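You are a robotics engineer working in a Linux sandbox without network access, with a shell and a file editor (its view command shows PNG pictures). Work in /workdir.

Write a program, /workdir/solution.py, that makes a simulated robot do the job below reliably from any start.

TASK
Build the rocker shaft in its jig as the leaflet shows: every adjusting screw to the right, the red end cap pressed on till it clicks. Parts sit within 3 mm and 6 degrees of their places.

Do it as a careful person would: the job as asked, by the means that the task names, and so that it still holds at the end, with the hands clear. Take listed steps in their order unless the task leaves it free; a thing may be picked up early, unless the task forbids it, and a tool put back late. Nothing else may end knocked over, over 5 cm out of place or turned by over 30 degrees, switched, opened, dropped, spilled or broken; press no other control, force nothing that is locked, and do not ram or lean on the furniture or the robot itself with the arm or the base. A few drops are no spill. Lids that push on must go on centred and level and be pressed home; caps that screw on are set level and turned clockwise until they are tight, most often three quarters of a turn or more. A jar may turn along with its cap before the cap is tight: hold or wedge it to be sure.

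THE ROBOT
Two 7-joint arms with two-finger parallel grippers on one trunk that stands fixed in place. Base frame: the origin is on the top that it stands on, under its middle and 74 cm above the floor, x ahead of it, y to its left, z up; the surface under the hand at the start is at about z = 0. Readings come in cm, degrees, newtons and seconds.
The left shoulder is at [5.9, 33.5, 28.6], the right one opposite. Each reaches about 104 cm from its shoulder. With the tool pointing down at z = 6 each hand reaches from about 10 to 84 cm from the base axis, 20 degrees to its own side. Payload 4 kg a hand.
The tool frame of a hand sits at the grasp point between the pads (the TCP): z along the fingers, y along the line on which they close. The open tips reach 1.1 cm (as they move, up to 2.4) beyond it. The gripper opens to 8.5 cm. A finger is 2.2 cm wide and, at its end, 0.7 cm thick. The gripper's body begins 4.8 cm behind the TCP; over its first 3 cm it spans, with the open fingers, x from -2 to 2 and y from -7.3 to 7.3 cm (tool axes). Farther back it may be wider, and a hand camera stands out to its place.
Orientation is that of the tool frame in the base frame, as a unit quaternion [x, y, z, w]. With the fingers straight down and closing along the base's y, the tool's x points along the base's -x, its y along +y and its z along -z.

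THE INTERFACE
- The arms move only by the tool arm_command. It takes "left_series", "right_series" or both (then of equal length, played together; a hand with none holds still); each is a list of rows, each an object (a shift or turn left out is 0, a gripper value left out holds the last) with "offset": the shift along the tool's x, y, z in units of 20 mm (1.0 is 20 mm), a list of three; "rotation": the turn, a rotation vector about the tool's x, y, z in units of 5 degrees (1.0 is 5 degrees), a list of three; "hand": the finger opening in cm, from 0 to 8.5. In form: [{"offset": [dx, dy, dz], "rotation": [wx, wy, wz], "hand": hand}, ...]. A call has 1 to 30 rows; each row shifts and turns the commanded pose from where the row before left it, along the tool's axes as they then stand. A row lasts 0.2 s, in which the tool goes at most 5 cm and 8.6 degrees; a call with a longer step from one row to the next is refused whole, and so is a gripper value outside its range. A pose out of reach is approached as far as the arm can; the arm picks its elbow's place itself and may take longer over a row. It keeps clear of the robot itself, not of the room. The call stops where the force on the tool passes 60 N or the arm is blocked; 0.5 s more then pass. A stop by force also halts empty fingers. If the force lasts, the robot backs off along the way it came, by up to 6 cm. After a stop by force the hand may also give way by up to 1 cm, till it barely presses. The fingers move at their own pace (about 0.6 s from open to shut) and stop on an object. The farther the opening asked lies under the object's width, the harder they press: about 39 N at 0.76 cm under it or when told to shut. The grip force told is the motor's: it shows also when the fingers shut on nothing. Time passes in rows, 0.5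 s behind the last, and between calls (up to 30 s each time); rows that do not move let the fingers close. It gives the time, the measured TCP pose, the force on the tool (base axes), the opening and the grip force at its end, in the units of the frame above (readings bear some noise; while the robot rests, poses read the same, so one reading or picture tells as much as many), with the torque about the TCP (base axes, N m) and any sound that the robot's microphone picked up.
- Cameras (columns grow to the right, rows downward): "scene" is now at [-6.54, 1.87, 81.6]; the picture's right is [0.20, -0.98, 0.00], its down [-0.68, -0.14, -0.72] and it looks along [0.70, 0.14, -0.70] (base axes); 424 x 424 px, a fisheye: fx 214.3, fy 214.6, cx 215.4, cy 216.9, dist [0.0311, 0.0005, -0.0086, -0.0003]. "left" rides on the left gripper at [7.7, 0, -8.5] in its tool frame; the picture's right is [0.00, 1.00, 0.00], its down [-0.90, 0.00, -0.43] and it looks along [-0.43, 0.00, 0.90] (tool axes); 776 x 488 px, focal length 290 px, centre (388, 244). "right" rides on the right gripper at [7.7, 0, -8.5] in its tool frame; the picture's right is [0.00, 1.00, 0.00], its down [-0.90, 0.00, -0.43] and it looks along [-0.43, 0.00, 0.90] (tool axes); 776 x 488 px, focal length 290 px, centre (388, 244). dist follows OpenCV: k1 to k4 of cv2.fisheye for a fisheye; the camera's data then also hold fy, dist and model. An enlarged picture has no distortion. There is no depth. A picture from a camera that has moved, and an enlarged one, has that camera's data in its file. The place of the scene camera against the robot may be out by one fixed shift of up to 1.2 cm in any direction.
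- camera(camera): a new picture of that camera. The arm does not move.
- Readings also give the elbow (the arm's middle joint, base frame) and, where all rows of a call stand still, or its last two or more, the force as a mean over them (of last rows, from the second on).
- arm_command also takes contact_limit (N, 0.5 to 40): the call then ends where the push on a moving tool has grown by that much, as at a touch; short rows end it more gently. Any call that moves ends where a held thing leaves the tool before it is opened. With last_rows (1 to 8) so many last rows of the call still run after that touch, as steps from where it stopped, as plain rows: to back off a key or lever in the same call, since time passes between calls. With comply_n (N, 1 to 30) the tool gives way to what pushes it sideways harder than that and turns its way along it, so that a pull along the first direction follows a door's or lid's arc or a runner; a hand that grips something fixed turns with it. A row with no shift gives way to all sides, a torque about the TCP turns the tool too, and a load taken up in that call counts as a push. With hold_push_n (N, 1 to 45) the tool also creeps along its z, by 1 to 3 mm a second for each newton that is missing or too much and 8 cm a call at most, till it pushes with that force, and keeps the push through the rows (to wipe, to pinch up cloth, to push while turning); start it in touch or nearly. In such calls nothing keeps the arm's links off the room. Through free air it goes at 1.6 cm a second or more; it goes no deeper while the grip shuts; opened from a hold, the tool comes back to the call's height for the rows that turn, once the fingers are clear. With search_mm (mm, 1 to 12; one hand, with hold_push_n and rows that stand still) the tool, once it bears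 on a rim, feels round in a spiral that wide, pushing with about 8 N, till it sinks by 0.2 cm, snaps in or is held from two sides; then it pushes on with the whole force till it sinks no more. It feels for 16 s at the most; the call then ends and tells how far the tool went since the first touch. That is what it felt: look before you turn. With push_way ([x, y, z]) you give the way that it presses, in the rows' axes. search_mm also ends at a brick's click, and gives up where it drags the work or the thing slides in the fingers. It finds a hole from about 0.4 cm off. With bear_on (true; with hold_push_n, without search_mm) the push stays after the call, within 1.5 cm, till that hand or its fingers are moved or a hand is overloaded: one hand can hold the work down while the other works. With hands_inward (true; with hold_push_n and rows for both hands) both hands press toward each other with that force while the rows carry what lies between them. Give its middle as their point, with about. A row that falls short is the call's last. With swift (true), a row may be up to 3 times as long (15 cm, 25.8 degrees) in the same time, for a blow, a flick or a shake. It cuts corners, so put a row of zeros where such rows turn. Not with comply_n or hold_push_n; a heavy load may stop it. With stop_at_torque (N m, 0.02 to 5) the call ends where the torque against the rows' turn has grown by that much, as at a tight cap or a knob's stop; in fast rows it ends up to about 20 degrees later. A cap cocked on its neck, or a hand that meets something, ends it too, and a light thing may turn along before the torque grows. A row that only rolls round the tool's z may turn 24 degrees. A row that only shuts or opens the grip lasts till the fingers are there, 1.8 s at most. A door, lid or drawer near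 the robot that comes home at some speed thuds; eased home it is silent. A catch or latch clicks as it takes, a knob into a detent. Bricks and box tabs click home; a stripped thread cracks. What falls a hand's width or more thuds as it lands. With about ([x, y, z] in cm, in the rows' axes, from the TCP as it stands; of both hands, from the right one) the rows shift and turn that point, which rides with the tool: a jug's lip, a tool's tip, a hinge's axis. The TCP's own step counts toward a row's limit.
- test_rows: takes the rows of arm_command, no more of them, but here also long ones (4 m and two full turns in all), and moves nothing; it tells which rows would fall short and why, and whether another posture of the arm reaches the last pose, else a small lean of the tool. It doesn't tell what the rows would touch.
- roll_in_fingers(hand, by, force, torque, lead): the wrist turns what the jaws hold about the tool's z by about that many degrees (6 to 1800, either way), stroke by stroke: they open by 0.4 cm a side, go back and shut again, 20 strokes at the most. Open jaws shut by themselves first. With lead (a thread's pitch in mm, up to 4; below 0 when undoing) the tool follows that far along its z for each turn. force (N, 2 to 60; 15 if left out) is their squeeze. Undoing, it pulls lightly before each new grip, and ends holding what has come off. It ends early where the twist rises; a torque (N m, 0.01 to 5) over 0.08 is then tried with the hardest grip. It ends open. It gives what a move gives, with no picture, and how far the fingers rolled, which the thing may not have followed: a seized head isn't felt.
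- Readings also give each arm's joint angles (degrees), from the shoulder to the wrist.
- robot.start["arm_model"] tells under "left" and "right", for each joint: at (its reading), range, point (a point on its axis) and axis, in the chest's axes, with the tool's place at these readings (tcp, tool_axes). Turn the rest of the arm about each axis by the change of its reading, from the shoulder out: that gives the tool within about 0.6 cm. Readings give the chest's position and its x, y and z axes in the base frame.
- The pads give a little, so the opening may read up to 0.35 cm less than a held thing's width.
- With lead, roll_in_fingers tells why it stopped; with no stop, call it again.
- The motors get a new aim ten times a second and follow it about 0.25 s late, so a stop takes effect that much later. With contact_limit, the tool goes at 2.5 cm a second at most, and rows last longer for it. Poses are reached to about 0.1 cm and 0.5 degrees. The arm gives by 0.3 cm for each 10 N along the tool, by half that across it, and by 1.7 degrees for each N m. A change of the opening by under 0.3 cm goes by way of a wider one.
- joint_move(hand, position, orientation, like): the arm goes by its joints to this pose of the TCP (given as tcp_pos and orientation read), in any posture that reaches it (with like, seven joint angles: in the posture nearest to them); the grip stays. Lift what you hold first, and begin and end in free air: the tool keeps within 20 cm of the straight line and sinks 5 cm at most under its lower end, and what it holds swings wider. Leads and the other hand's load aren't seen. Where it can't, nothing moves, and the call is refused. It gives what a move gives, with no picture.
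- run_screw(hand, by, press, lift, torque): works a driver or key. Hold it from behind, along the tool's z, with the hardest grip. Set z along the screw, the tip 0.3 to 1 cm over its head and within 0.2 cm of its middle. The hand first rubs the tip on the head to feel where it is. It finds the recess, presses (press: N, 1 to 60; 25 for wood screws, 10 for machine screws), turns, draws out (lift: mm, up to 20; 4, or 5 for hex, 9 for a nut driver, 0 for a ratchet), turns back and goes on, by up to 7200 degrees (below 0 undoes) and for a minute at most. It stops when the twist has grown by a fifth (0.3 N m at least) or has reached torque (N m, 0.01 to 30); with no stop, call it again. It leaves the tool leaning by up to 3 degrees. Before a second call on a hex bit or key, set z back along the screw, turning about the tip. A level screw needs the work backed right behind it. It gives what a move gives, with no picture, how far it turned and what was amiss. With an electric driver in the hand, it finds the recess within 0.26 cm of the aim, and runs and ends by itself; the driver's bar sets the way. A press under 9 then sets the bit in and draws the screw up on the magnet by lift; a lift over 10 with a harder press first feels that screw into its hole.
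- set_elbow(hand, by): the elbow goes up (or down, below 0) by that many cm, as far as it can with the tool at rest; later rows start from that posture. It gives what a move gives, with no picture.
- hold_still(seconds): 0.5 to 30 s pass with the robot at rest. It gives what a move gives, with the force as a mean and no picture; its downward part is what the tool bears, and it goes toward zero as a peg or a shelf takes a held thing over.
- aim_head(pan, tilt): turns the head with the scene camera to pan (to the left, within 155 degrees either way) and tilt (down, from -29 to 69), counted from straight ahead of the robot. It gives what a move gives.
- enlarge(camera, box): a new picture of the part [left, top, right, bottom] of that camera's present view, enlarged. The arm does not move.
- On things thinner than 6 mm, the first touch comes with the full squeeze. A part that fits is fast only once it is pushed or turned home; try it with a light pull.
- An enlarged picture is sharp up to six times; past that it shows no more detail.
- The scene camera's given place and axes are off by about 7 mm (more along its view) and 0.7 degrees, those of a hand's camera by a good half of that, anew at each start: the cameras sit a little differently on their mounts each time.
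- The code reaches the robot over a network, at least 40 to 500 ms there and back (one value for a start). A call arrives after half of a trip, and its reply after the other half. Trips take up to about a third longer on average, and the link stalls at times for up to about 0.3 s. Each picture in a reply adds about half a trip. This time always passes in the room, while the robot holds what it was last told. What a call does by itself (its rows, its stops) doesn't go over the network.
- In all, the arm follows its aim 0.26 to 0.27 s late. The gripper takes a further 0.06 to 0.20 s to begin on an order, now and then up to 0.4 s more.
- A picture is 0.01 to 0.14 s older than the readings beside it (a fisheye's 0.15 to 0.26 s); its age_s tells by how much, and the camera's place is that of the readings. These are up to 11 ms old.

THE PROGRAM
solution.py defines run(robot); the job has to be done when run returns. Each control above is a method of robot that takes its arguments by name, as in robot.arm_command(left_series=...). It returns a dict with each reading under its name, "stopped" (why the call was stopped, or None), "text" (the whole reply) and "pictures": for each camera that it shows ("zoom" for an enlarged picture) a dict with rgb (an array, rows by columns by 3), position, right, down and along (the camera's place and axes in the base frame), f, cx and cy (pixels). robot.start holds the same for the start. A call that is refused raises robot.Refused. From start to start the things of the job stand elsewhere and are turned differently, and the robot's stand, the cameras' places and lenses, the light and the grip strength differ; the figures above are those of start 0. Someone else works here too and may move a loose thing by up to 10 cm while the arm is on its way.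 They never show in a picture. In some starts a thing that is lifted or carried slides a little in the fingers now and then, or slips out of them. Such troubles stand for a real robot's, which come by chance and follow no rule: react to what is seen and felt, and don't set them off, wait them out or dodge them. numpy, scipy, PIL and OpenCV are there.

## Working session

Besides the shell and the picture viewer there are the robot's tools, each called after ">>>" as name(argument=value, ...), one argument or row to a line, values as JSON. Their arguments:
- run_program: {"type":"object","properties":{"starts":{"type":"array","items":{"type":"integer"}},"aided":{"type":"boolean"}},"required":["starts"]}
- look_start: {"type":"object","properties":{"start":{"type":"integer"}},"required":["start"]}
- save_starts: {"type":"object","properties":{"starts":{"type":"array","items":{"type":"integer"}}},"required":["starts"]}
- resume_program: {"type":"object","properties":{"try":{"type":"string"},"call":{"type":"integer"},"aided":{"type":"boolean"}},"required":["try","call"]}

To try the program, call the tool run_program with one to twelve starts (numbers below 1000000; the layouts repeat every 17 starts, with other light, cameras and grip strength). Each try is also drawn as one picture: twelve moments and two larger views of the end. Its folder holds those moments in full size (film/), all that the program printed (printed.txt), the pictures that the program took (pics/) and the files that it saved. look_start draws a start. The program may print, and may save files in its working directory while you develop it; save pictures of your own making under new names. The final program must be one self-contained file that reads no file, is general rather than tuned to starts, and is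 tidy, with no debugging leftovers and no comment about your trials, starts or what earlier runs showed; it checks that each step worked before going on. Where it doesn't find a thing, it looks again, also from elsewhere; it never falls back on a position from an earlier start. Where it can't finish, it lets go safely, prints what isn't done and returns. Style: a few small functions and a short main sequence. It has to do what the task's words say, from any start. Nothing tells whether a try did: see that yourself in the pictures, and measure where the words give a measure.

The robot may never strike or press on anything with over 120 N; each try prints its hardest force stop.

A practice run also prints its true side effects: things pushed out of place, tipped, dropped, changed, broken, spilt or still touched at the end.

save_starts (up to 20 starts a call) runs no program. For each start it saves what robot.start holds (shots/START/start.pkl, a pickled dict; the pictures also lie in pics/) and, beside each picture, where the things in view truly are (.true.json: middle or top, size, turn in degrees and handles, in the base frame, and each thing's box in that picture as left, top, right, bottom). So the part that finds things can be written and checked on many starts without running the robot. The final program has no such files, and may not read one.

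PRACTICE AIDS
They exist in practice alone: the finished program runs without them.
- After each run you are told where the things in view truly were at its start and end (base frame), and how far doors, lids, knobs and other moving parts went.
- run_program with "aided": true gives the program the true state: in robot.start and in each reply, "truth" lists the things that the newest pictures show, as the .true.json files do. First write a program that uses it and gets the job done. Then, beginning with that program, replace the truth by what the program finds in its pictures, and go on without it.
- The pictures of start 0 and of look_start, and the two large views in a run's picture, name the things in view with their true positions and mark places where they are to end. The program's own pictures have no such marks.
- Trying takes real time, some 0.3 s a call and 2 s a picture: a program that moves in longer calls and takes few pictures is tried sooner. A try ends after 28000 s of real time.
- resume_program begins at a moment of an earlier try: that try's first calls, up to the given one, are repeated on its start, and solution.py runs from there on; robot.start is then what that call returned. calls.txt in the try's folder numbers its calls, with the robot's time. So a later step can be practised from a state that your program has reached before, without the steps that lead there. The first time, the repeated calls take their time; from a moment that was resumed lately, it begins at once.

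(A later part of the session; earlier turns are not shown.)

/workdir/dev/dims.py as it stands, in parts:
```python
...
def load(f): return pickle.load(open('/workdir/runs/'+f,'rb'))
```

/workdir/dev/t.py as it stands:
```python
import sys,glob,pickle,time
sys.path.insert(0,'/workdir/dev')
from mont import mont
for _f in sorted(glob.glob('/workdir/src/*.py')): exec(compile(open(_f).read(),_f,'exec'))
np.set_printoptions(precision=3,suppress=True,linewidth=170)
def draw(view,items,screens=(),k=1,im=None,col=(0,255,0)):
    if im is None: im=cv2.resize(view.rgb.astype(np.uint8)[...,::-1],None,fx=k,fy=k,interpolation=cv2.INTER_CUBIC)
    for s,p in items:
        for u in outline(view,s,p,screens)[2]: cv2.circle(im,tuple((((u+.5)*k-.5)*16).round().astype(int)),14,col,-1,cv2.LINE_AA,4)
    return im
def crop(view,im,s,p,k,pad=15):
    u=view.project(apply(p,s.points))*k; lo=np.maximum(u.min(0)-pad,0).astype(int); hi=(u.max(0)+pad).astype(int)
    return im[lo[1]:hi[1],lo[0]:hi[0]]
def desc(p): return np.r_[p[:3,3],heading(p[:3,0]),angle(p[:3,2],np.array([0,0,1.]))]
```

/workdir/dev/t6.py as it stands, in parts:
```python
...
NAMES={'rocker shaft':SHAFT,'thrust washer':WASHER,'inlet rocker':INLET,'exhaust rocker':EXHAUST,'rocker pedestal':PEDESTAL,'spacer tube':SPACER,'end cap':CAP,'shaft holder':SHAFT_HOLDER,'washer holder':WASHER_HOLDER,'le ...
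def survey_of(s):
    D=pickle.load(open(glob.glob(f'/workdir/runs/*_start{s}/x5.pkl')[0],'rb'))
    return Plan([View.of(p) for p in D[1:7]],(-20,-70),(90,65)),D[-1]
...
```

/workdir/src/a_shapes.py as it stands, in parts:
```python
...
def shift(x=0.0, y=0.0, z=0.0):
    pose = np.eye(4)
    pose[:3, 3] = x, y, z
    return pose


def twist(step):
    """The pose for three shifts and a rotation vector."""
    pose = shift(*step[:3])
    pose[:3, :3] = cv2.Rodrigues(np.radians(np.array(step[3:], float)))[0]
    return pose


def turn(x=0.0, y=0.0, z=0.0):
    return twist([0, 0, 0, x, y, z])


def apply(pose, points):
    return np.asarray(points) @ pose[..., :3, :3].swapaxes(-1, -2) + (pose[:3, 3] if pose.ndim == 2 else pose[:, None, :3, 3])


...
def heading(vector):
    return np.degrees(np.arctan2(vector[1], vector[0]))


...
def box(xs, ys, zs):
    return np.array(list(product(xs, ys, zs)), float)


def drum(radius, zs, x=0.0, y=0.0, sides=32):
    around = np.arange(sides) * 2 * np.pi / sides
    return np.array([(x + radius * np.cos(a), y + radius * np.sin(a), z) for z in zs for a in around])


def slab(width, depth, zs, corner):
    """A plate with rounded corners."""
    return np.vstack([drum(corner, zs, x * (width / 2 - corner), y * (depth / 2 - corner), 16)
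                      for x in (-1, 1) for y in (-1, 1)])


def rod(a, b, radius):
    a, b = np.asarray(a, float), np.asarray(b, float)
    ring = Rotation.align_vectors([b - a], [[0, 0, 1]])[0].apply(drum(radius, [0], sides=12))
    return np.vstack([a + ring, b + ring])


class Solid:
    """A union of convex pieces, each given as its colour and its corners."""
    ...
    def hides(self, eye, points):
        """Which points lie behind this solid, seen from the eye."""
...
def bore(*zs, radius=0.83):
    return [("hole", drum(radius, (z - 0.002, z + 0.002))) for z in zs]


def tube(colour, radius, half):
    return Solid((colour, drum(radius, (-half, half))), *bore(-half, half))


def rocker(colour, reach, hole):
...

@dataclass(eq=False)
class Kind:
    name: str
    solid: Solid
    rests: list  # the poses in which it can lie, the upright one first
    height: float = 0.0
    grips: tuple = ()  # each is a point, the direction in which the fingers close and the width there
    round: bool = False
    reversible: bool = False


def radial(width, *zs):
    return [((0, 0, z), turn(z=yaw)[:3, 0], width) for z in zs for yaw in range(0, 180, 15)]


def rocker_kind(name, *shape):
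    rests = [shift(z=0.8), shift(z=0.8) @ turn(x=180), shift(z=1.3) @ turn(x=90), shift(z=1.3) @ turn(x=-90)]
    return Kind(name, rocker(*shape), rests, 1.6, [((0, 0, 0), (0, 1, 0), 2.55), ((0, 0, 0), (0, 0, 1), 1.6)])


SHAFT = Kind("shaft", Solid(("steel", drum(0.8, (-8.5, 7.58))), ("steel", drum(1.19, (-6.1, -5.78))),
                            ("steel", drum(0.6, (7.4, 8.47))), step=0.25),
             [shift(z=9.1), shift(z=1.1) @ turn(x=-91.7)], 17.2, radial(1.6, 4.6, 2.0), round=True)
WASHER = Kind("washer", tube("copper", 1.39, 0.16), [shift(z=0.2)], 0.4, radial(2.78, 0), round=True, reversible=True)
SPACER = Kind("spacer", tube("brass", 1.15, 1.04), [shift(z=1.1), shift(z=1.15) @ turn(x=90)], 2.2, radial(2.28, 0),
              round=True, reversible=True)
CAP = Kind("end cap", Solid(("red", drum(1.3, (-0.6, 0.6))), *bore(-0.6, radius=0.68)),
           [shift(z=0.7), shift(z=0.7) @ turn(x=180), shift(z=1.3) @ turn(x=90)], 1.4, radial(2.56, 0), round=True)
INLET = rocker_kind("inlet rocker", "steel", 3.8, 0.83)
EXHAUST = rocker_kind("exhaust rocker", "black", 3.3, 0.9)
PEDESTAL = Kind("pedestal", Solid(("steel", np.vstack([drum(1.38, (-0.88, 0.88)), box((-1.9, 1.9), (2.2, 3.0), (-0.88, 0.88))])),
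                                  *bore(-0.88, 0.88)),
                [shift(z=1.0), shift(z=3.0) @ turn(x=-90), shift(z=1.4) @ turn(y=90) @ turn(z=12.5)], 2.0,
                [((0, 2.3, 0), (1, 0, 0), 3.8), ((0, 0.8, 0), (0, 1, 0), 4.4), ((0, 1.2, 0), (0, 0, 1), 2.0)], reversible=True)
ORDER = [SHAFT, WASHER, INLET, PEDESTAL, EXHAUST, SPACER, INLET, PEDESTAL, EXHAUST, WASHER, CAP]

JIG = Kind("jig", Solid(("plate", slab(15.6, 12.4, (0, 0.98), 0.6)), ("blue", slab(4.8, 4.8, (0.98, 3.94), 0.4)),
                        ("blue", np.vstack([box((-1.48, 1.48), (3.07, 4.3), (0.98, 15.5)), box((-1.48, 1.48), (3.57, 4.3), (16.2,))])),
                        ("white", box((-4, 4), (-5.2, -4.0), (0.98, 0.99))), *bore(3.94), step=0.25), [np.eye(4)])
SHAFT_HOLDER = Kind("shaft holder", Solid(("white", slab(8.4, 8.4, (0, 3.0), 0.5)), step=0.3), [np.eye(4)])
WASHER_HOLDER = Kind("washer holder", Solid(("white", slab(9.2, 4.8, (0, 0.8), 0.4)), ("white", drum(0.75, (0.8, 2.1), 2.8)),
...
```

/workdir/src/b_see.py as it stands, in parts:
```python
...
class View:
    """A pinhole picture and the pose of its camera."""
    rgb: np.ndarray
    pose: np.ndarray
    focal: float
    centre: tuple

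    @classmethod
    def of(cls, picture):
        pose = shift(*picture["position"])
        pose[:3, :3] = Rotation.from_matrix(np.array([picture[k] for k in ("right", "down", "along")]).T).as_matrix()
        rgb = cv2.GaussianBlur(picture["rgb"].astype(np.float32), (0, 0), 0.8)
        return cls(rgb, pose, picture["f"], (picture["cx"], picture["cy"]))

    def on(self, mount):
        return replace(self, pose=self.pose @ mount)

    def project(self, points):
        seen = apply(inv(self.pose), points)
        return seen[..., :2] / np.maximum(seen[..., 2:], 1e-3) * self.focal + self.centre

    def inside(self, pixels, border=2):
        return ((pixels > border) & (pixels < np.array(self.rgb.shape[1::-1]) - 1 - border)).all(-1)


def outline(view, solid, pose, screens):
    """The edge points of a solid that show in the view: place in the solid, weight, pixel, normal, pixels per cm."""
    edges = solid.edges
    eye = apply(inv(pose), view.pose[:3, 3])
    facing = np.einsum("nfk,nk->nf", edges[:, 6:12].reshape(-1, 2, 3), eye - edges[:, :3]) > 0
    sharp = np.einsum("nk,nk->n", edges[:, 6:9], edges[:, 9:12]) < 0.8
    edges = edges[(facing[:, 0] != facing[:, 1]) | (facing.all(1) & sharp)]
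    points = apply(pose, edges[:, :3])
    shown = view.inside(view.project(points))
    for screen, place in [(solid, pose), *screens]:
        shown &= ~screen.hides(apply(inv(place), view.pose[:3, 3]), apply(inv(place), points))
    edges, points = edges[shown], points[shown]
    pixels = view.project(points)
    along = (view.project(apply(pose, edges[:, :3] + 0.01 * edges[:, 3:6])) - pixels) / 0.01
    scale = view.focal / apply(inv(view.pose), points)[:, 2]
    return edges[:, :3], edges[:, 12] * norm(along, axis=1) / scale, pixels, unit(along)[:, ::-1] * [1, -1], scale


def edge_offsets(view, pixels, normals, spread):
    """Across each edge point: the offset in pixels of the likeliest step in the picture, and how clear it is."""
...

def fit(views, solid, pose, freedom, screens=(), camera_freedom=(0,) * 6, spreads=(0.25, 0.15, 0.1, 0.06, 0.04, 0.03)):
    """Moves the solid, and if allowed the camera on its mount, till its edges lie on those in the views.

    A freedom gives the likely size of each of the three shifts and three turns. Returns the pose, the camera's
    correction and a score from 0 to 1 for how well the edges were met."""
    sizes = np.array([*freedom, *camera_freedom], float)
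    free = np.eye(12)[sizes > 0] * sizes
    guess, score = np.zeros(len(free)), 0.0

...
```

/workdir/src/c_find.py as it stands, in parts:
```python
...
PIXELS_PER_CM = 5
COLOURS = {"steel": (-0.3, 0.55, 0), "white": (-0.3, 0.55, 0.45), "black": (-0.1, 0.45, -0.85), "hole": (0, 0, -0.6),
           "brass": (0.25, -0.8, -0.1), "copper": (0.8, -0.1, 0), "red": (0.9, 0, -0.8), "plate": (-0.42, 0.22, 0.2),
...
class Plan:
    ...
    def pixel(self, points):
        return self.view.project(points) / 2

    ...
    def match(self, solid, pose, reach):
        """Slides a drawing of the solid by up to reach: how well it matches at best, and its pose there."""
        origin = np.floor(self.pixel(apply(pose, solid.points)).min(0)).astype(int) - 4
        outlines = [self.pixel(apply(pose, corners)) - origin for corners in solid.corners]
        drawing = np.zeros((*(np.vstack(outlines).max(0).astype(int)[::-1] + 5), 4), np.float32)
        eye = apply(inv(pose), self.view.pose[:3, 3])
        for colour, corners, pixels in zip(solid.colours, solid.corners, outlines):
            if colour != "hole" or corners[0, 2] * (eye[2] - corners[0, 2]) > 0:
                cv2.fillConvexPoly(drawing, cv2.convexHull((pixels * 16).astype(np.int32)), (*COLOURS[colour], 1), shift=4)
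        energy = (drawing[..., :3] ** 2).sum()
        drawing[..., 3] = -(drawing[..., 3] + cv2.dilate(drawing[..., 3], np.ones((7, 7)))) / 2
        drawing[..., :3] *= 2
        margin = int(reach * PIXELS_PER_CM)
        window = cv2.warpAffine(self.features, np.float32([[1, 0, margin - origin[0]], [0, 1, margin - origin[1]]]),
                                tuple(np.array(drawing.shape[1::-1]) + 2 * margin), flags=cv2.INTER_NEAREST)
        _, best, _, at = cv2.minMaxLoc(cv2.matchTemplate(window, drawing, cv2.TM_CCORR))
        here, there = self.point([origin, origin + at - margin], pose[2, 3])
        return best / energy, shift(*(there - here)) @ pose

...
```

View /workdir/view/a.png

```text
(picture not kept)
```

```bash
cd /workdir/dev; cat dims.py; cat > t9.py <<'E'
from dims import *
D=pickle.load(open('/workdir/runs/004_start0/x1.pkl','rb'))
J,M=pickle.load(open('cal1.pkl','rb'))
V=[View.of(d).on(M[d['hand'][0]]) for d in D if d['tag']=='wash']
ims=[]
for th in (0.4,0.5,0.6,0.7,0.8,1.0):
    s=Solid(("white", slab(9.2, 4.8, (0, th), 0.4)),step=.2)
    p,_,sc=fit(V,s,shift(36,-19.3)@turn(z=-107),(.5,.5,0,0,0,5))
    print(th,desc(p),sc)
E
python3 t9.py
```

```text
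from t import *
from scipy.spatial import cKDTree
def fitdims(build,P,groups,mounts,camfree=False,spreads=(.15,.1,.07,.05,.04,.03,.03),prior=.15):
    # groups: [views(list of (view,camkey)), pose, freedom, screens]
    keys=list(P); P0=dict(P)
    for sp in spreads:
        S0=build(**P); SS=[build(**{**P,k:P[k]+.01}) for k in keys]
        ck=list(mounts) if camfree else []
        n=len(keys)+6*len(groups)+6*len(ck); A=[];b=[];sc=[]
        for gi,g in enumerate(groups):
            for v0,c in g[0]:
                v=v0.on(mounts[c]); pts,ln,px,nm,scale=outline(v,S0,g[1],g[3]); off,mer=edge_offsets(v,px,nm,sp*scale); w=np.sqrt(mer*ln/.3)/(sp*scale+.5); sc.append(np.average(mer,weights=ln))
                Jm=np.zeros((len(px),n))
                for i,s in enumerate(SS):
                    p2,_,q,n2,_=outline(v,s,g[1],g[3]); d,j=cKDTree(np.c_[p2,np.abs(n2)*.2]).query(np.c_[pts,np.abs(nm)*.2]); r=((q[j]-px)*nm).sum(1)/.01
                    Jm[:,i]=np.where((d<.03)&(np.abs(r)<2.5*scale),r,0)
                for i in range(6):
                    e=np.eye(6)[i]*1e-3
                    Jm[:,len(keys)+6*gi+i]=((v.project(apply(g[1]@twist(e),pts))-px)*nm).sum(1)/1e-3
                    if ck: Jm[:,len(keys)+6*len(groups)+6*ck.index(c)+i]=((v.on(twist(e)).project(apply(g[1],pts))-px)*nm).sum(1)/1e-3
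                A.append(Jm*w[:,None]); b.append(off*w)
        sig=np.r_[[prior]*len(keys),np.concatenate([np.maximum(g[2],1e-5) for g in groups]),[.3]*6*len(ck)]
        A.append(np.diag(1/sig)); b.append(np.r_[[(P0[k]-P[k])/prior for k in keys],np.zeros(n-len(keys))])
        x=np.linalg.lstsq(np.vstack(A),np.concatenate(b),rcond=None)[0]
        for i,k in enumerate(keys): P[k]+=x[i]
        for gi,g in enumerate(groups): g[1]=g[1]@twist(x[len(keys)+6*gi:][:6])
        for i,c in enumerate(ck): mounts[c]=mounts[c]@twist(x[len(keys)+6*len(groups)+6*i:][:6])
    print({k:round(float(v),3) for k,v in P.items()},np.round(sc,2))
    for g in groups: print('  ',desc(g[1]))
    for c in ck: print(c,mounts[c][:3,3],Rotation.from_matrix(mounts[c][:3,:3]).as_rotvec(degrees=True))
    return build(**P)
def show(S,groups,mounts,cols=4,w=490,mx=12):
    ims=[]
    for g in groups:
        for v,c in g[0]:
            v=v.on(mounts[c]); ims.append(crop(v,draw(v,[(S,g[1])],g[3],k=2),S,g[1],2))
    ims=[i for i in ims if i.size][:mx]
    mont([np.zeros((10,10,3),np.uint8)]*0+[cv2.copyMakeBorder(i,0,max(0,i.shape[1]-i.shape[0]),0,max(0,i.shape[0]-i.shape[1]),0) for i in ims],cols,w)
def load(f): return pickle.load(open('/workdir/runs/'+f,'rb'))
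0.4 [  35.958  -19.301    0.    -106.793    0.   ] 0.4313960835694101
0.5 [  35.956  -19.292    0.    -106.765    0.   ] 0.4739506866084813
0.6 [  35.946  -19.315    0.    -106.788    0.   ] 0.5461323321721836
0.7 [  35.942  -19.318    0.    -106.815    0.   ] 0.6908143787498681
0.8 [  35.926  -19.324    0.    -106.814    0.   ] 0.7186296650846308
1.0 [  35.916  -19.353    0.    -106.792    0.   ] 0.5121120449937545
```

```bash
cd /workdir; python3 - <<'E'
import re
s=open('src/a_shapes.py').read()
i=s.index('@dataclass(eq=False)\nclass Kind')
s=s[:i]+'''@dataclass(eq=False)
class Kind:
    name: str
    solid: Solid
    rests: tuple = (np.eye(4),)  # the poses in which it can lie, the upright one first
    height: float = 0.0
    grips: tuple = ()  # each is a point, the direction in which the fingers close and the width there
    round: bool = False
    reversible: bool = False


def radial(width, *zs):
    return [((0, 0, z), turn(z=yaw)[:3, 0], width) for z in zs for yaw in range(0, 180, 15)]


def rocker_kind(name, colour, reach, hole):
    rests = [shift(z=0.8), shift(z=0.8) @ turn(x=180), shift(z=1.3) @ turn(x=90), shift(z=1.3) @ turn(x=-90)]
    grips = [((0, 0, 0), (0, 1, 0), 2.55), ((1.4 - reach / 2, 0.1, 0), (1, 0, 0), reach + 3.8)]
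    return Kind(name, rocker(colour, reach, hole), rests, 1.6, grips)


SHAFT = Kind("shaft", Solid(("steel", drum(0.8, (-8.5, 7.58))), ("steel", drum(1.19, (-6.1, -5.78))),
                            ("steel", drum(0.6, (7.4, 8.47))), step=0.25),
             [shift(z=9.1), shift(z=1.1) @ turn(x=-91.7)], 17.2, radial(1.6, 4.8), round=True)
WASHER = Kind("washer", tube("copper", 1.39, 0.16), [shift(z=1.8), shift(z=0.2)], 0.4, radial(2.78, 0), round=True, reversible=True)
SPACER = Kind("spacer", tube("brass", 1.15, 1.04), [shift(z=1.1), shift(z=1.15) @ turn(x=90)], 2.2, radial(2.28, 0),
              round=True, reversible=True)
CAP = Kind("end cap", Solid(("red", drum(1.3, (-0.6, 0.6))), *bore(-0.6, radius=0.68)),
           [shift(z=0.7), shift(z=0.7) @ turn(x=180), shift(z=1.3) @ turn(x=90)], 1.4, radial(2.56, 0), round=True)
INLET = rocker_kind("inlet rocker", "steel", 3.8, 0.83)
EXHAUST = rocker_kind("exhaust rocker", "black", 3.3, 0.9)
PEDESTAL = Kind("pedestal", Solid(("steel", np.vstack([drum(1.38, (-0.88, 0.88)), box((-1.9, 1.9), (2.2, 3.0), (-0.88, 0.88))])),
                                  *bore(-0.88, 0.88)),
                [shift(z=1.0), shift(z=3.0) @ turn(x=-90), shift(z=1.4) @ turn(y=90) @ turn(z=12.5)], 2.0,
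                [((0, 2.3, 0), (1, 0, 0), 3.8), ((0, 0.8, 0), (0, 1, 0), 4.4)], reversible=True)
ORDER = [SHAFT, WASHER, INLET, PEDESTAL, EXHAUST, SPACER, INLET, PEDESTAL, EXHAUST, WASHER, CAP]

JIG = Kind("jig", Solid(("plate", slab(15.6, 12.4, (0, 0.98), 0.6)), ("blue", slab(4.8, 4.8, (0.98, 3.94), 0.4)),
                        ("blue", np.vstack([box((-1.48, 1.48), (3.07, 4.3), (0.98, 15.5)), box((-1.48, 1.48), (3.57, 4.3), (16.2,))])),
                        ("white", box((-4, 4), (-5.2, -4.0), (0.98, 0.99))), *bore(3.94), step=0.25))
SHAFT_HOLDER = Kind("shaft holder", Solid(("white", slab(8.4, 8.4, (0, 3.0), 0.5)), step=0.3))
WASHER_HOLDER = Kind("washer holder", Solid(("white", slab(9.2, 4.8, (0, 0.76), 0.4)),
                                            *[("any", drum(1.1, (0.76, 1.6), x)) for x in (-2.8, 2.8)], step=0.3))
LEAFLET = Kind("leaflet", Solid(("white", np.vstack([box((-21, 21), (-9.6, 9.6), (0,)), box((-21, 21), (0,), (26.5,))])), step=0.8))
BIN = Kind("bin", Solid(("navy", box((-10, 10), (-7, 7), (0, 7.5))), step=0.8))
MAST = Solid(("black", drum(5.2, (0, 4.2), sides=12)), ("black", box((-9.5, 7.2), (-2.6, 2.6), (3, 10.4))),
             ("black", drum(2.5, (9, 14.5), -7, sides=12)), ("black", rod((0, 0, 8), (-17.6, 0, 75), 2)))
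'''
s=s.replace('return [("hole", drum','return [("any", drum')
open('src/a_shapes.py','w').write(s)
E
cd dev; cat > t10.py <<'E'
from t6 import *
NAMES['blue bench bin']=BIN
acc={}
for s in range(17,34):
    P,T=survey_of(s); row=[]
    for t in T:
        k=NAMES[t['name']]
        p=shift(*t['centre'][:2])@turn(z=t['yaw'])@k.rests[0]
        c=k.solid.colours[0]; 
        sc,q=P.match(k.solid,p,2.5) if k not in (WASHER,) else (0,p)
        m=np.zeros(P.features.shape[:2],np.uint8); cv2.fillConvexPoly(m,cv2.convexHull(P.pixel(apply(q,k.solid.corners[0])).astype(np.int32)),1)
        m=cv2.erode(m,np.ones((3,3)))>0
        acc.setdefault(k.name,[]).append(np.median(P.features[m][:,:3],0))
for k,v in acc.items(): print(k,np.median(v,0),np.min(v,0),np.max(v,0))
E
sed -i 's/"hole": (0, 0, -0.6)/"any": (0, 0, 0)/; s/colour != "hole"/colour != "any"/' ../src/c_find.py; python3 t10.py
```

```text
shaft [-0.222  0.413  0.   ] [-0.243  0.366  0.   ] [-0.193  0.483  0.   ]
washer [0.013 0.413 0.   ] [-0.22  -0.048  0.   ] [0.58  0.536 0.24 ]
inlet rocker [-0.204  0.516  0.   ] [-0.239  0.458  0.   ] [-0.156  0.552  0.   ]
pedestal [-0.263  0.568  0.   ] [-0.28   0.503  0.   ] [-0.224  0.589  0.   ]
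exhaust rocker [-0.067  0.32  -0.741] [-0.136  0.172 -1.   ] [0.067 0.496 0.   ]
spacer [ 0.056 -0.074  0.   ] [ 0.002 -0.837  0.   ] [0.187 0.012 0.   ]
end cap [ 0.908  0.045 -0.986] [ 0.904  0.026 -1.   ] [ 0.91   0.058 -0.916]
shaft holder [-0.244  0.523  0.398] [-0.263  0.514  0.297] [-0.225  0.536  0.497]
leaflet [-0.196  0.53   0.267] [-0.215  0.482  0.   ] [-0.176  0.537  0.557]
washer holder [-0.189  0.516  0.032] [-0.209  0.506  0.   ] [-0.167  0.53   0.102]
bin [-0.469  0.682 -0.786] [-0.469  0.682 -0.786] [-0.469  0.682 -0.786]
```

```bash
cd /workdir; python3 - <<'E'
s=open('src/a_shapes.py').read()
s=s.replace('Solid(("white", slab(9.2, 4.8, (0, 0.76), 0.4)),','Solid(("steel", slab(9.2, 4.8, (0, 0.76), 0.4)),')
open('src/a_shapes.py','w').write(s)
s=open('src/b_see.py').read()
i=s.index('def fit(')
s=s[:i]+'''def agreement(views, solid, pose, screens=(), spread=0.04):
    """How well the solid's edges show in the views, from 0 to 1, and the length of edge by which that is judged."""
    met = total = 0.0
    for view in views:
        _, length, pixels, normals, scale = outline(view, solid, pose, screens)
        if len(pixels):
            met += edge_offsets(view, pixels, normals, spread * scale)[1] @ length
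            total += length.sum()
    return met / max(total, 1e-6), total / len(views)


def fit(views, solid, pose, freedom, screens=(), camera_freedom=(0,) * 6, spreads=(0.25, 0.15, 0.1, 0.06, 0.04, 0.03)):
    """Moves the solid, and if allowed the camera on its mount, till its edges lie on those in the views.

    A freedom gives the likely size of each of the three shifts and three turns. Returns the pose and the camera's
    correction."""
    sizes = np.array([*freedom, *camera_freedom], float)
    free = np.eye(12)[sizes > 0] * sizes
    guess = np.zeros(len(free))

    def placed(values):
        step = values @ free
        return pose @ twist(step[:6]), twist(step[6:])

    for spread in np.repeat(spreads, 2):
        slopes, misses = [np.eye(len(free))], [-guess]
        place, mount = placed(guess)
        nudged = [placed(guess + 1e-3 * axis) for axis in np.eye(len(free))]
        for view in views:
            points, length, pixels, normals, scale = outline(view.on(mount), solid, place, screens)
            if len(points) > 10:
                offset, merit = edge_offsets(view, pixels, normals, spread * scale)
                weight = np.sqrt(merit * length / 0.3) / (spread * scale + 0.5)
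                moved = [((view.on(m).project(apply(p, points)) - pixels) * normals).sum(1) / 1e-3 for p, m in nudged]
                slopes.append(np.transpose(moved) * weight[:, None])
                misses.append(offset * weight)
        guess = guess + np.linalg.lstsq(np.vstack(slopes), np.concatenate(misses), rcond=None)[0]
    return placed(guess)
'''
s=s.replace('''    shown = view.inside(view.project(points))
    for screen, place in [(solid, pose), *screens]:
        shown &= ~screen.hides(apply(inv(place), view.pose[:3, 3]), apply(inv(place), points))
''','''    shown = view.inside(view.project(points)) & ~view.hidden(points, [(solid, pose), *screens])
''')
s=s.replace('''

def outline(''','''
    def hidden(self, points, screens=()):
        """Which points lie behind one of the screens, or behind the robot as it stood for this picture."""
        hidden = np.zeros(len(points), bool)
        for solid, pose in [*screens, *self.robot]:
            hidden |= solid.hides(apply(inv(pose), self.pose[:3, 3]), apply(inv(pose), points))
        return hidden


def outline(''')
s=s.replace('''    centre: tuple

    @classmethod
    def of(cls, picture):''','''    centre: tuple
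    robot: tuple = ()

    @classmethod
    def of(cls, picture, robot=()):''').replace('(picture["cx"], picture["cy"]))','(picture["cx"], picture["cy"]), robot)')
open('src/b_see.py','w').write(s)
E
cat > src/c_find.py <<'E'


# ---------------------------------------------------------------- finding things on the bench

PIXELS_PER_CM = 5
COLOURS = {"steel": (-0.25, 0.53, 0), "white": (-0.23, 0.52, 0.35), "black": (-0.08, 0.4, -0.8), "any": (0, 0, 0),
           "brass": (0.2, -0.8, -0.1), "copper": (0.8, -0.1, 0), "red": (0.9, 0, -0.9), "plate": (-0.42, 0.22, 0.2),
           "blue": (-0.42, 0.68, -0.05), "navy": (-0.47, 0.68, -0.8)}


@dataclass(eq=False)
class Thing:
    kind: Kind
    pose: np.ndarray
    clarity: float = 1.0  # how well its edges show, from 0 to 1
    evidence: float = 0.0  # the same, summed along the edges and counted from what chance would give

    @classmethod
    def judged(cls, kind, pose, views, screens):
        clarity, length = agreement(views, kind.solid, pose, screens)
        return cls(kind, pose, clarity, (clarity - 0.25) * length)

    @classmethod
    def fitted(cls, kind, pose, views, screens=(), freedom=None):
        """The thing with its edges fitted to the views. Unless told otherwise, it only slides and turns on the bench."""
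        level = abs(pose[2, 2]) > 0.999
        freedom = freedom or ((0.5, 0.5, 0, 0, 0, 0 if kind.round else 8) if level else (0.3, 0.3, 0.3, 6, 6, 6))
        return cls.judged(kind, fit(views, kind.solid, pose, freedom, screens)[0], views, screens)

    @property
    def place(self):
        return self.pose[:3, 3]

    @property
    def body(self):
        return self.kind.solid, self.pose


def surest(things):
    return max(things, key=lambda thing: thing.evidence, default=None)


class Plan:
    """Views taken from one spot, redrawn as seen straight down, with each colour measured against the bench's."""

    def __init__(self, views, low, high):
        eye, scale = views[0].pose[:3, 3], 2 * PIXELS_PER_CM
        ys, xs = np.mgrid[high[1]:low[1]:-1 / scale, low[0]:high[0]:1 / scale]
        rgb = np.zeros((*xs.shape, 3), np.float32)
        for view in views:
            pixels = view.project(np.dstack([xs, ys, 0 * xs])).astype(np.float32)
            seen = view.inside(pixels)
            rgb[seen] = cv2.remap(view.rgb, pixels, None, cv2.INTER_LINEAR)[seen]
        centre = (eye[0] - low[0]) * scale, (high[1] - eye[1]) * scale
        self.view = View(rgb, shift(*eye) @ turn(x=180), scale * eye[2], centre, views[0].robot)
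        self.features, self.bench = self.colour_features(cv2.pyrDown(rgb))

    @staticmethod
    def colour_features(rgb):
        """Per pixel: redness, blueness, lightness and their energy, all zero on the bench; and the bench's mask."""
        logs = np.log(rgb + 6)
        tint = np.dstack([logs[..., 0] - logs[..., 1], logs[..., 2] - logs[..., 1]])
        seen = rgb.sum(-1) > 0
        warmth = tint[..., 0] - tint[..., 1]
        bench = seen & (warmth >= np.percentile(warmth[seen], 60))
        for _ in range(4):
            bench = seen & (norm(tint - np.median(tint[bench], 0), axis=-1) < 0.05)
        tint -= np.median(tint[bench], 0)
        light = logs[..., 1] - np.median(logs[..., 1][bench])
        tint /= norm(tint, axis=-1, keepdims=True) + 0.11
        light = np.interp(light, (-1.2, -0.6, 0.05, 0.3), (-1, 0, 0, 0.6)) * (norm(tint, axis=-1) > 0.3)
        features = np.dstack([tint, light]) * seen[..., None]
        return np.dstack([features, (features ** 2).sum(-1)]).astype(np.float32), bench

    def pixel(self, points):
        return self.view.project(points) / 2

    def point(self, pixels, z=0.0):
        rays = np.append((2 * np.asarray(pixels) - self.view.centre) / self.view.focal, np.ones((len(pixels), 1)), axis=1)
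        return apply(self.view.pose, rays * (self.view.pose[2, 3] - z))

    def spots(self, colour, size, screens):
        """The pixels on the bench at which a patch of this colour and about this size stands out, the clearest first."""
        like = np.exp(-((self.features[..., :3] - COLOURS[colour]) ** 2).sum(-1) / 0.2).astype(np.float32)
        peak = cv2.GaussianBlur(like, (0, 0), size) - 0.8 * cv2.GaussianBlur(like, (0, 0), 3 * size)
        on_bench = cv2.blur(self.bench.astype(np.float32), (101, 101)) > 0.15
        rows, columns = np.nonzero((peak == cv2.dilate(peak, np.ones((15, 15)))) & (peak > 0.08) & on_bench)
        spots = np.c_[columns, rows][np.argsort(-peak[rows, columns])]
        return spots[~self.view.hidden(self.point(spots, 1.5), screens)]

    def match(self, solid, pose, reach):
        """Slides a drawing of the solid by up to reach: how well its colours match at best, and its pose there."""
        rim = int(max(3, np.ptp(solid.points[:, 0]) / 2))
        origin = np.floor(self.pixel(apply(pose, solid.points)).min(0)).astype(int) - rim
        outlines = [self.pixel(apply(pose, corners)) - origin for corners in solid.corners]
        drawing = np.zeros((*(np.vstack(outlines).max(0).astype(int)[::-1] + rim + 1), 4), np.float32)
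        eye = apply(inv(pose), self.view.pose[:3, 3])
        for colour, corners, pixels in zip(solid.colours, solid.corners, outlines):
            if colour != "any" or corners[0, 2] * (eye[2] - corners[0, 2]) > 0:
                paint = (*(2 * np.array(COLOURS[colour])), -1e-6 if colour == "any" else -1)
                cv2.fillConvexPoly(drawing, cv2.convexHull((pixels * 16).astype(np.int32)), paint, shift=4)
        energy = (drawing[..., :3] ** 2).sum() / 4
        drawing[(cv2.erode(drawing[..., 3], np.ones((2 * rim + 1,) * 2)) < 0) & (drawing[..., 3] == 0), :3] -= COLOURS[solid.colours[0]]
        margin = int(reach * PIXELS_PER_CM)
        window = cv2.warpAffine(self.features, np.float32([[1, 0, margin - origin[0]], [0, 1, margin - origin[1]]]),
                                tuple(np.array(drawing.shape[1::-1]) + 2 * margin), flags=cv2.INTER_NEAREST)
        _, best, _, at = cv2.minMaxLoc(cv2.matchTemplate(window, drawing, cv2.TM_CCORR))
        here, there = self.point([origin, origin + at - margin], pose[2, 3])
        return best / energy, shift(*(there - here)) @ pose

    def guesses(self, kind, spot, rest, reach, yaws):
        """The match and the pose for each yaw of a thing near a spot, the best first."""
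        middle = apply(rest, kind.solid.points.mean(0))
        x, y, _ = self.point([spot], middle[2])[0]
        poses = [shift(x, y) @ turn(z=yaw) @ shift(*-middle[:2]) @ rest for yaw in yaws]
        return sorted((self.match(kind.solid, pose, reach) for pose in poses), key=lambda guess: -guess[0])

    def find(self, kind, screens, colour=None, size=4, most=12):
        """Whatever could be a thing of this kind, in any of the ways in which it can lie."""
        found = []
        for spot, rest in product(self.spots(colour or kind.solid.colours[0], size, screens)[:most], kind.rests):
            yaws = [0] if kind.round and abs(rest[2, 2]) > 0.9 else range(0, 360, 15)
            match, pose = self.guesses(kind, spot, rest, size / 4 + 1.5, yaws)[0]
            if match > 0.25:
                thing = Thing.fitted(kind, pose, [self.view], screens)
                found.append(replace(thing, evidence=thing.evidence * min(match, 0.7)))
                found[-1].match = match
        return found
E
cd dev; cat > t11.py <<'E'
from t6 import *
NAMES['blue bench bin']=BIN
def truth_of(T,k): return [np.r_[x['centre'][:2],x['yaw']] for x in T if NAMES[x['name']]==k]
for s in sys.argv[1:]:
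    P,T=survey_of(s); t0=time.time()
    jig=surest(P.find(JIG,[(MAST,np.eye(4))],'blue',8,4)); print(s,'jig',desc(jig.pose).round(1),round(jig.clarity,2),round(jig.evidence,1),round(jig.match,2))
    yaw=heading(jig.pose[:3,0])
    g=P.guesses(LEAFLET,P.pixel(apply(jig.pose,[15,30,13])),np.eye(4),30,yaw+np.arange(-30,31,5))
    lf=Thing.fitted(LEAFLET,g[0][1],[P.view]); print('   leaflet',np.round([x[0] for x in g[:3]],2),desc(g[0][1]).round(1),desc(lf.pose).round(1),round(lf.clarity,2),truth_of(T,LEAFLET))
    sc=[(MAST,np.eye(4)),jig.body,lf.body]
    for k,size in((SHAFT_HOLDER,14),(WASHER_HOLDER,9),(BIN,25)):
        f=sorted(P.find(k,sc,None,size,5),key=lambda x:-x.evidence)
        print('  ',k.name,[(desc(x.pose).round(1)[[0,1,3]],round(x.clarity,2),round(x.evidence,1),round(x.match,2)) for x in f[:2]],truth_of(T,k))
    print('   ',time.time()-t0)
E
python3 t11.py $(seq 17 33) 2>&1 | sed 's/np.float64//g; s/array//g'
```

```text
Traceback (most recent call last):
  File "/workdir/dev/t11.py", line 6, in <module>
    jig=surest(P.find(JIG,[(MAST,np.eye(4))],'blue',8,4)); print(s,'jig',desc(jig.pose).round(1),round(jig.clarity,2),round(jig.evidence,1),round(jig.match,2))
               ~~~~~~^^^^^^^^^^^^^^^^^^^^^^^^^^^^^^^^^^^
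  File "/workdir/src/c_find.py", line 123, in find
    match, pose = self.guesses(kind, spot, rest, size / 4 + 1.5, yaws)[0]
                  ~~~~~~~~~~~~^^^^^^^^^^^^^^^^^^^^^^^^^^^^^^^^^^^^^^^^
  File "/workdir/src/c_find.py", line 116, in guesses
    return sorted((self.match(kind.solid, pose, reach) for pose in poses), key=lambda guess: -guess[0])
  File "/workdir/src/c_find.py", line 116, in <genexpr>
    return sorted((self.match(kind.solid, pose, reach) for pose in poses), key=lambda guess: -guess[0])
                   ~~~~~~~~~~^^^^^^^^^^^^^^^^^^^^^^^^^
  File "/workdir/src/c_find.py", line 101, in match
    cv2.fillConvexPoly(drawing, cv2.convexHull((pixels * 16).astype(np.int32)), paint, shift=4)
    ~~~~~~~~~~~~~~~~~~^^^^^^^^^^^^^^^^^^^^^^^^^^^^^^^^^^^^^^^^^^^^^^^^^^^^^^^^^^^^^^^^^^^^^^^^^
cv2.error: OpenCV(4.12.0) :-1: error: (-5:Bad argument) in function 'fillConvexPoly'
> Overload resolution failed:
>  - Scalar value for argument 'color' is not numeric
>  - Scalar value for argument 'color' is not numeric
```

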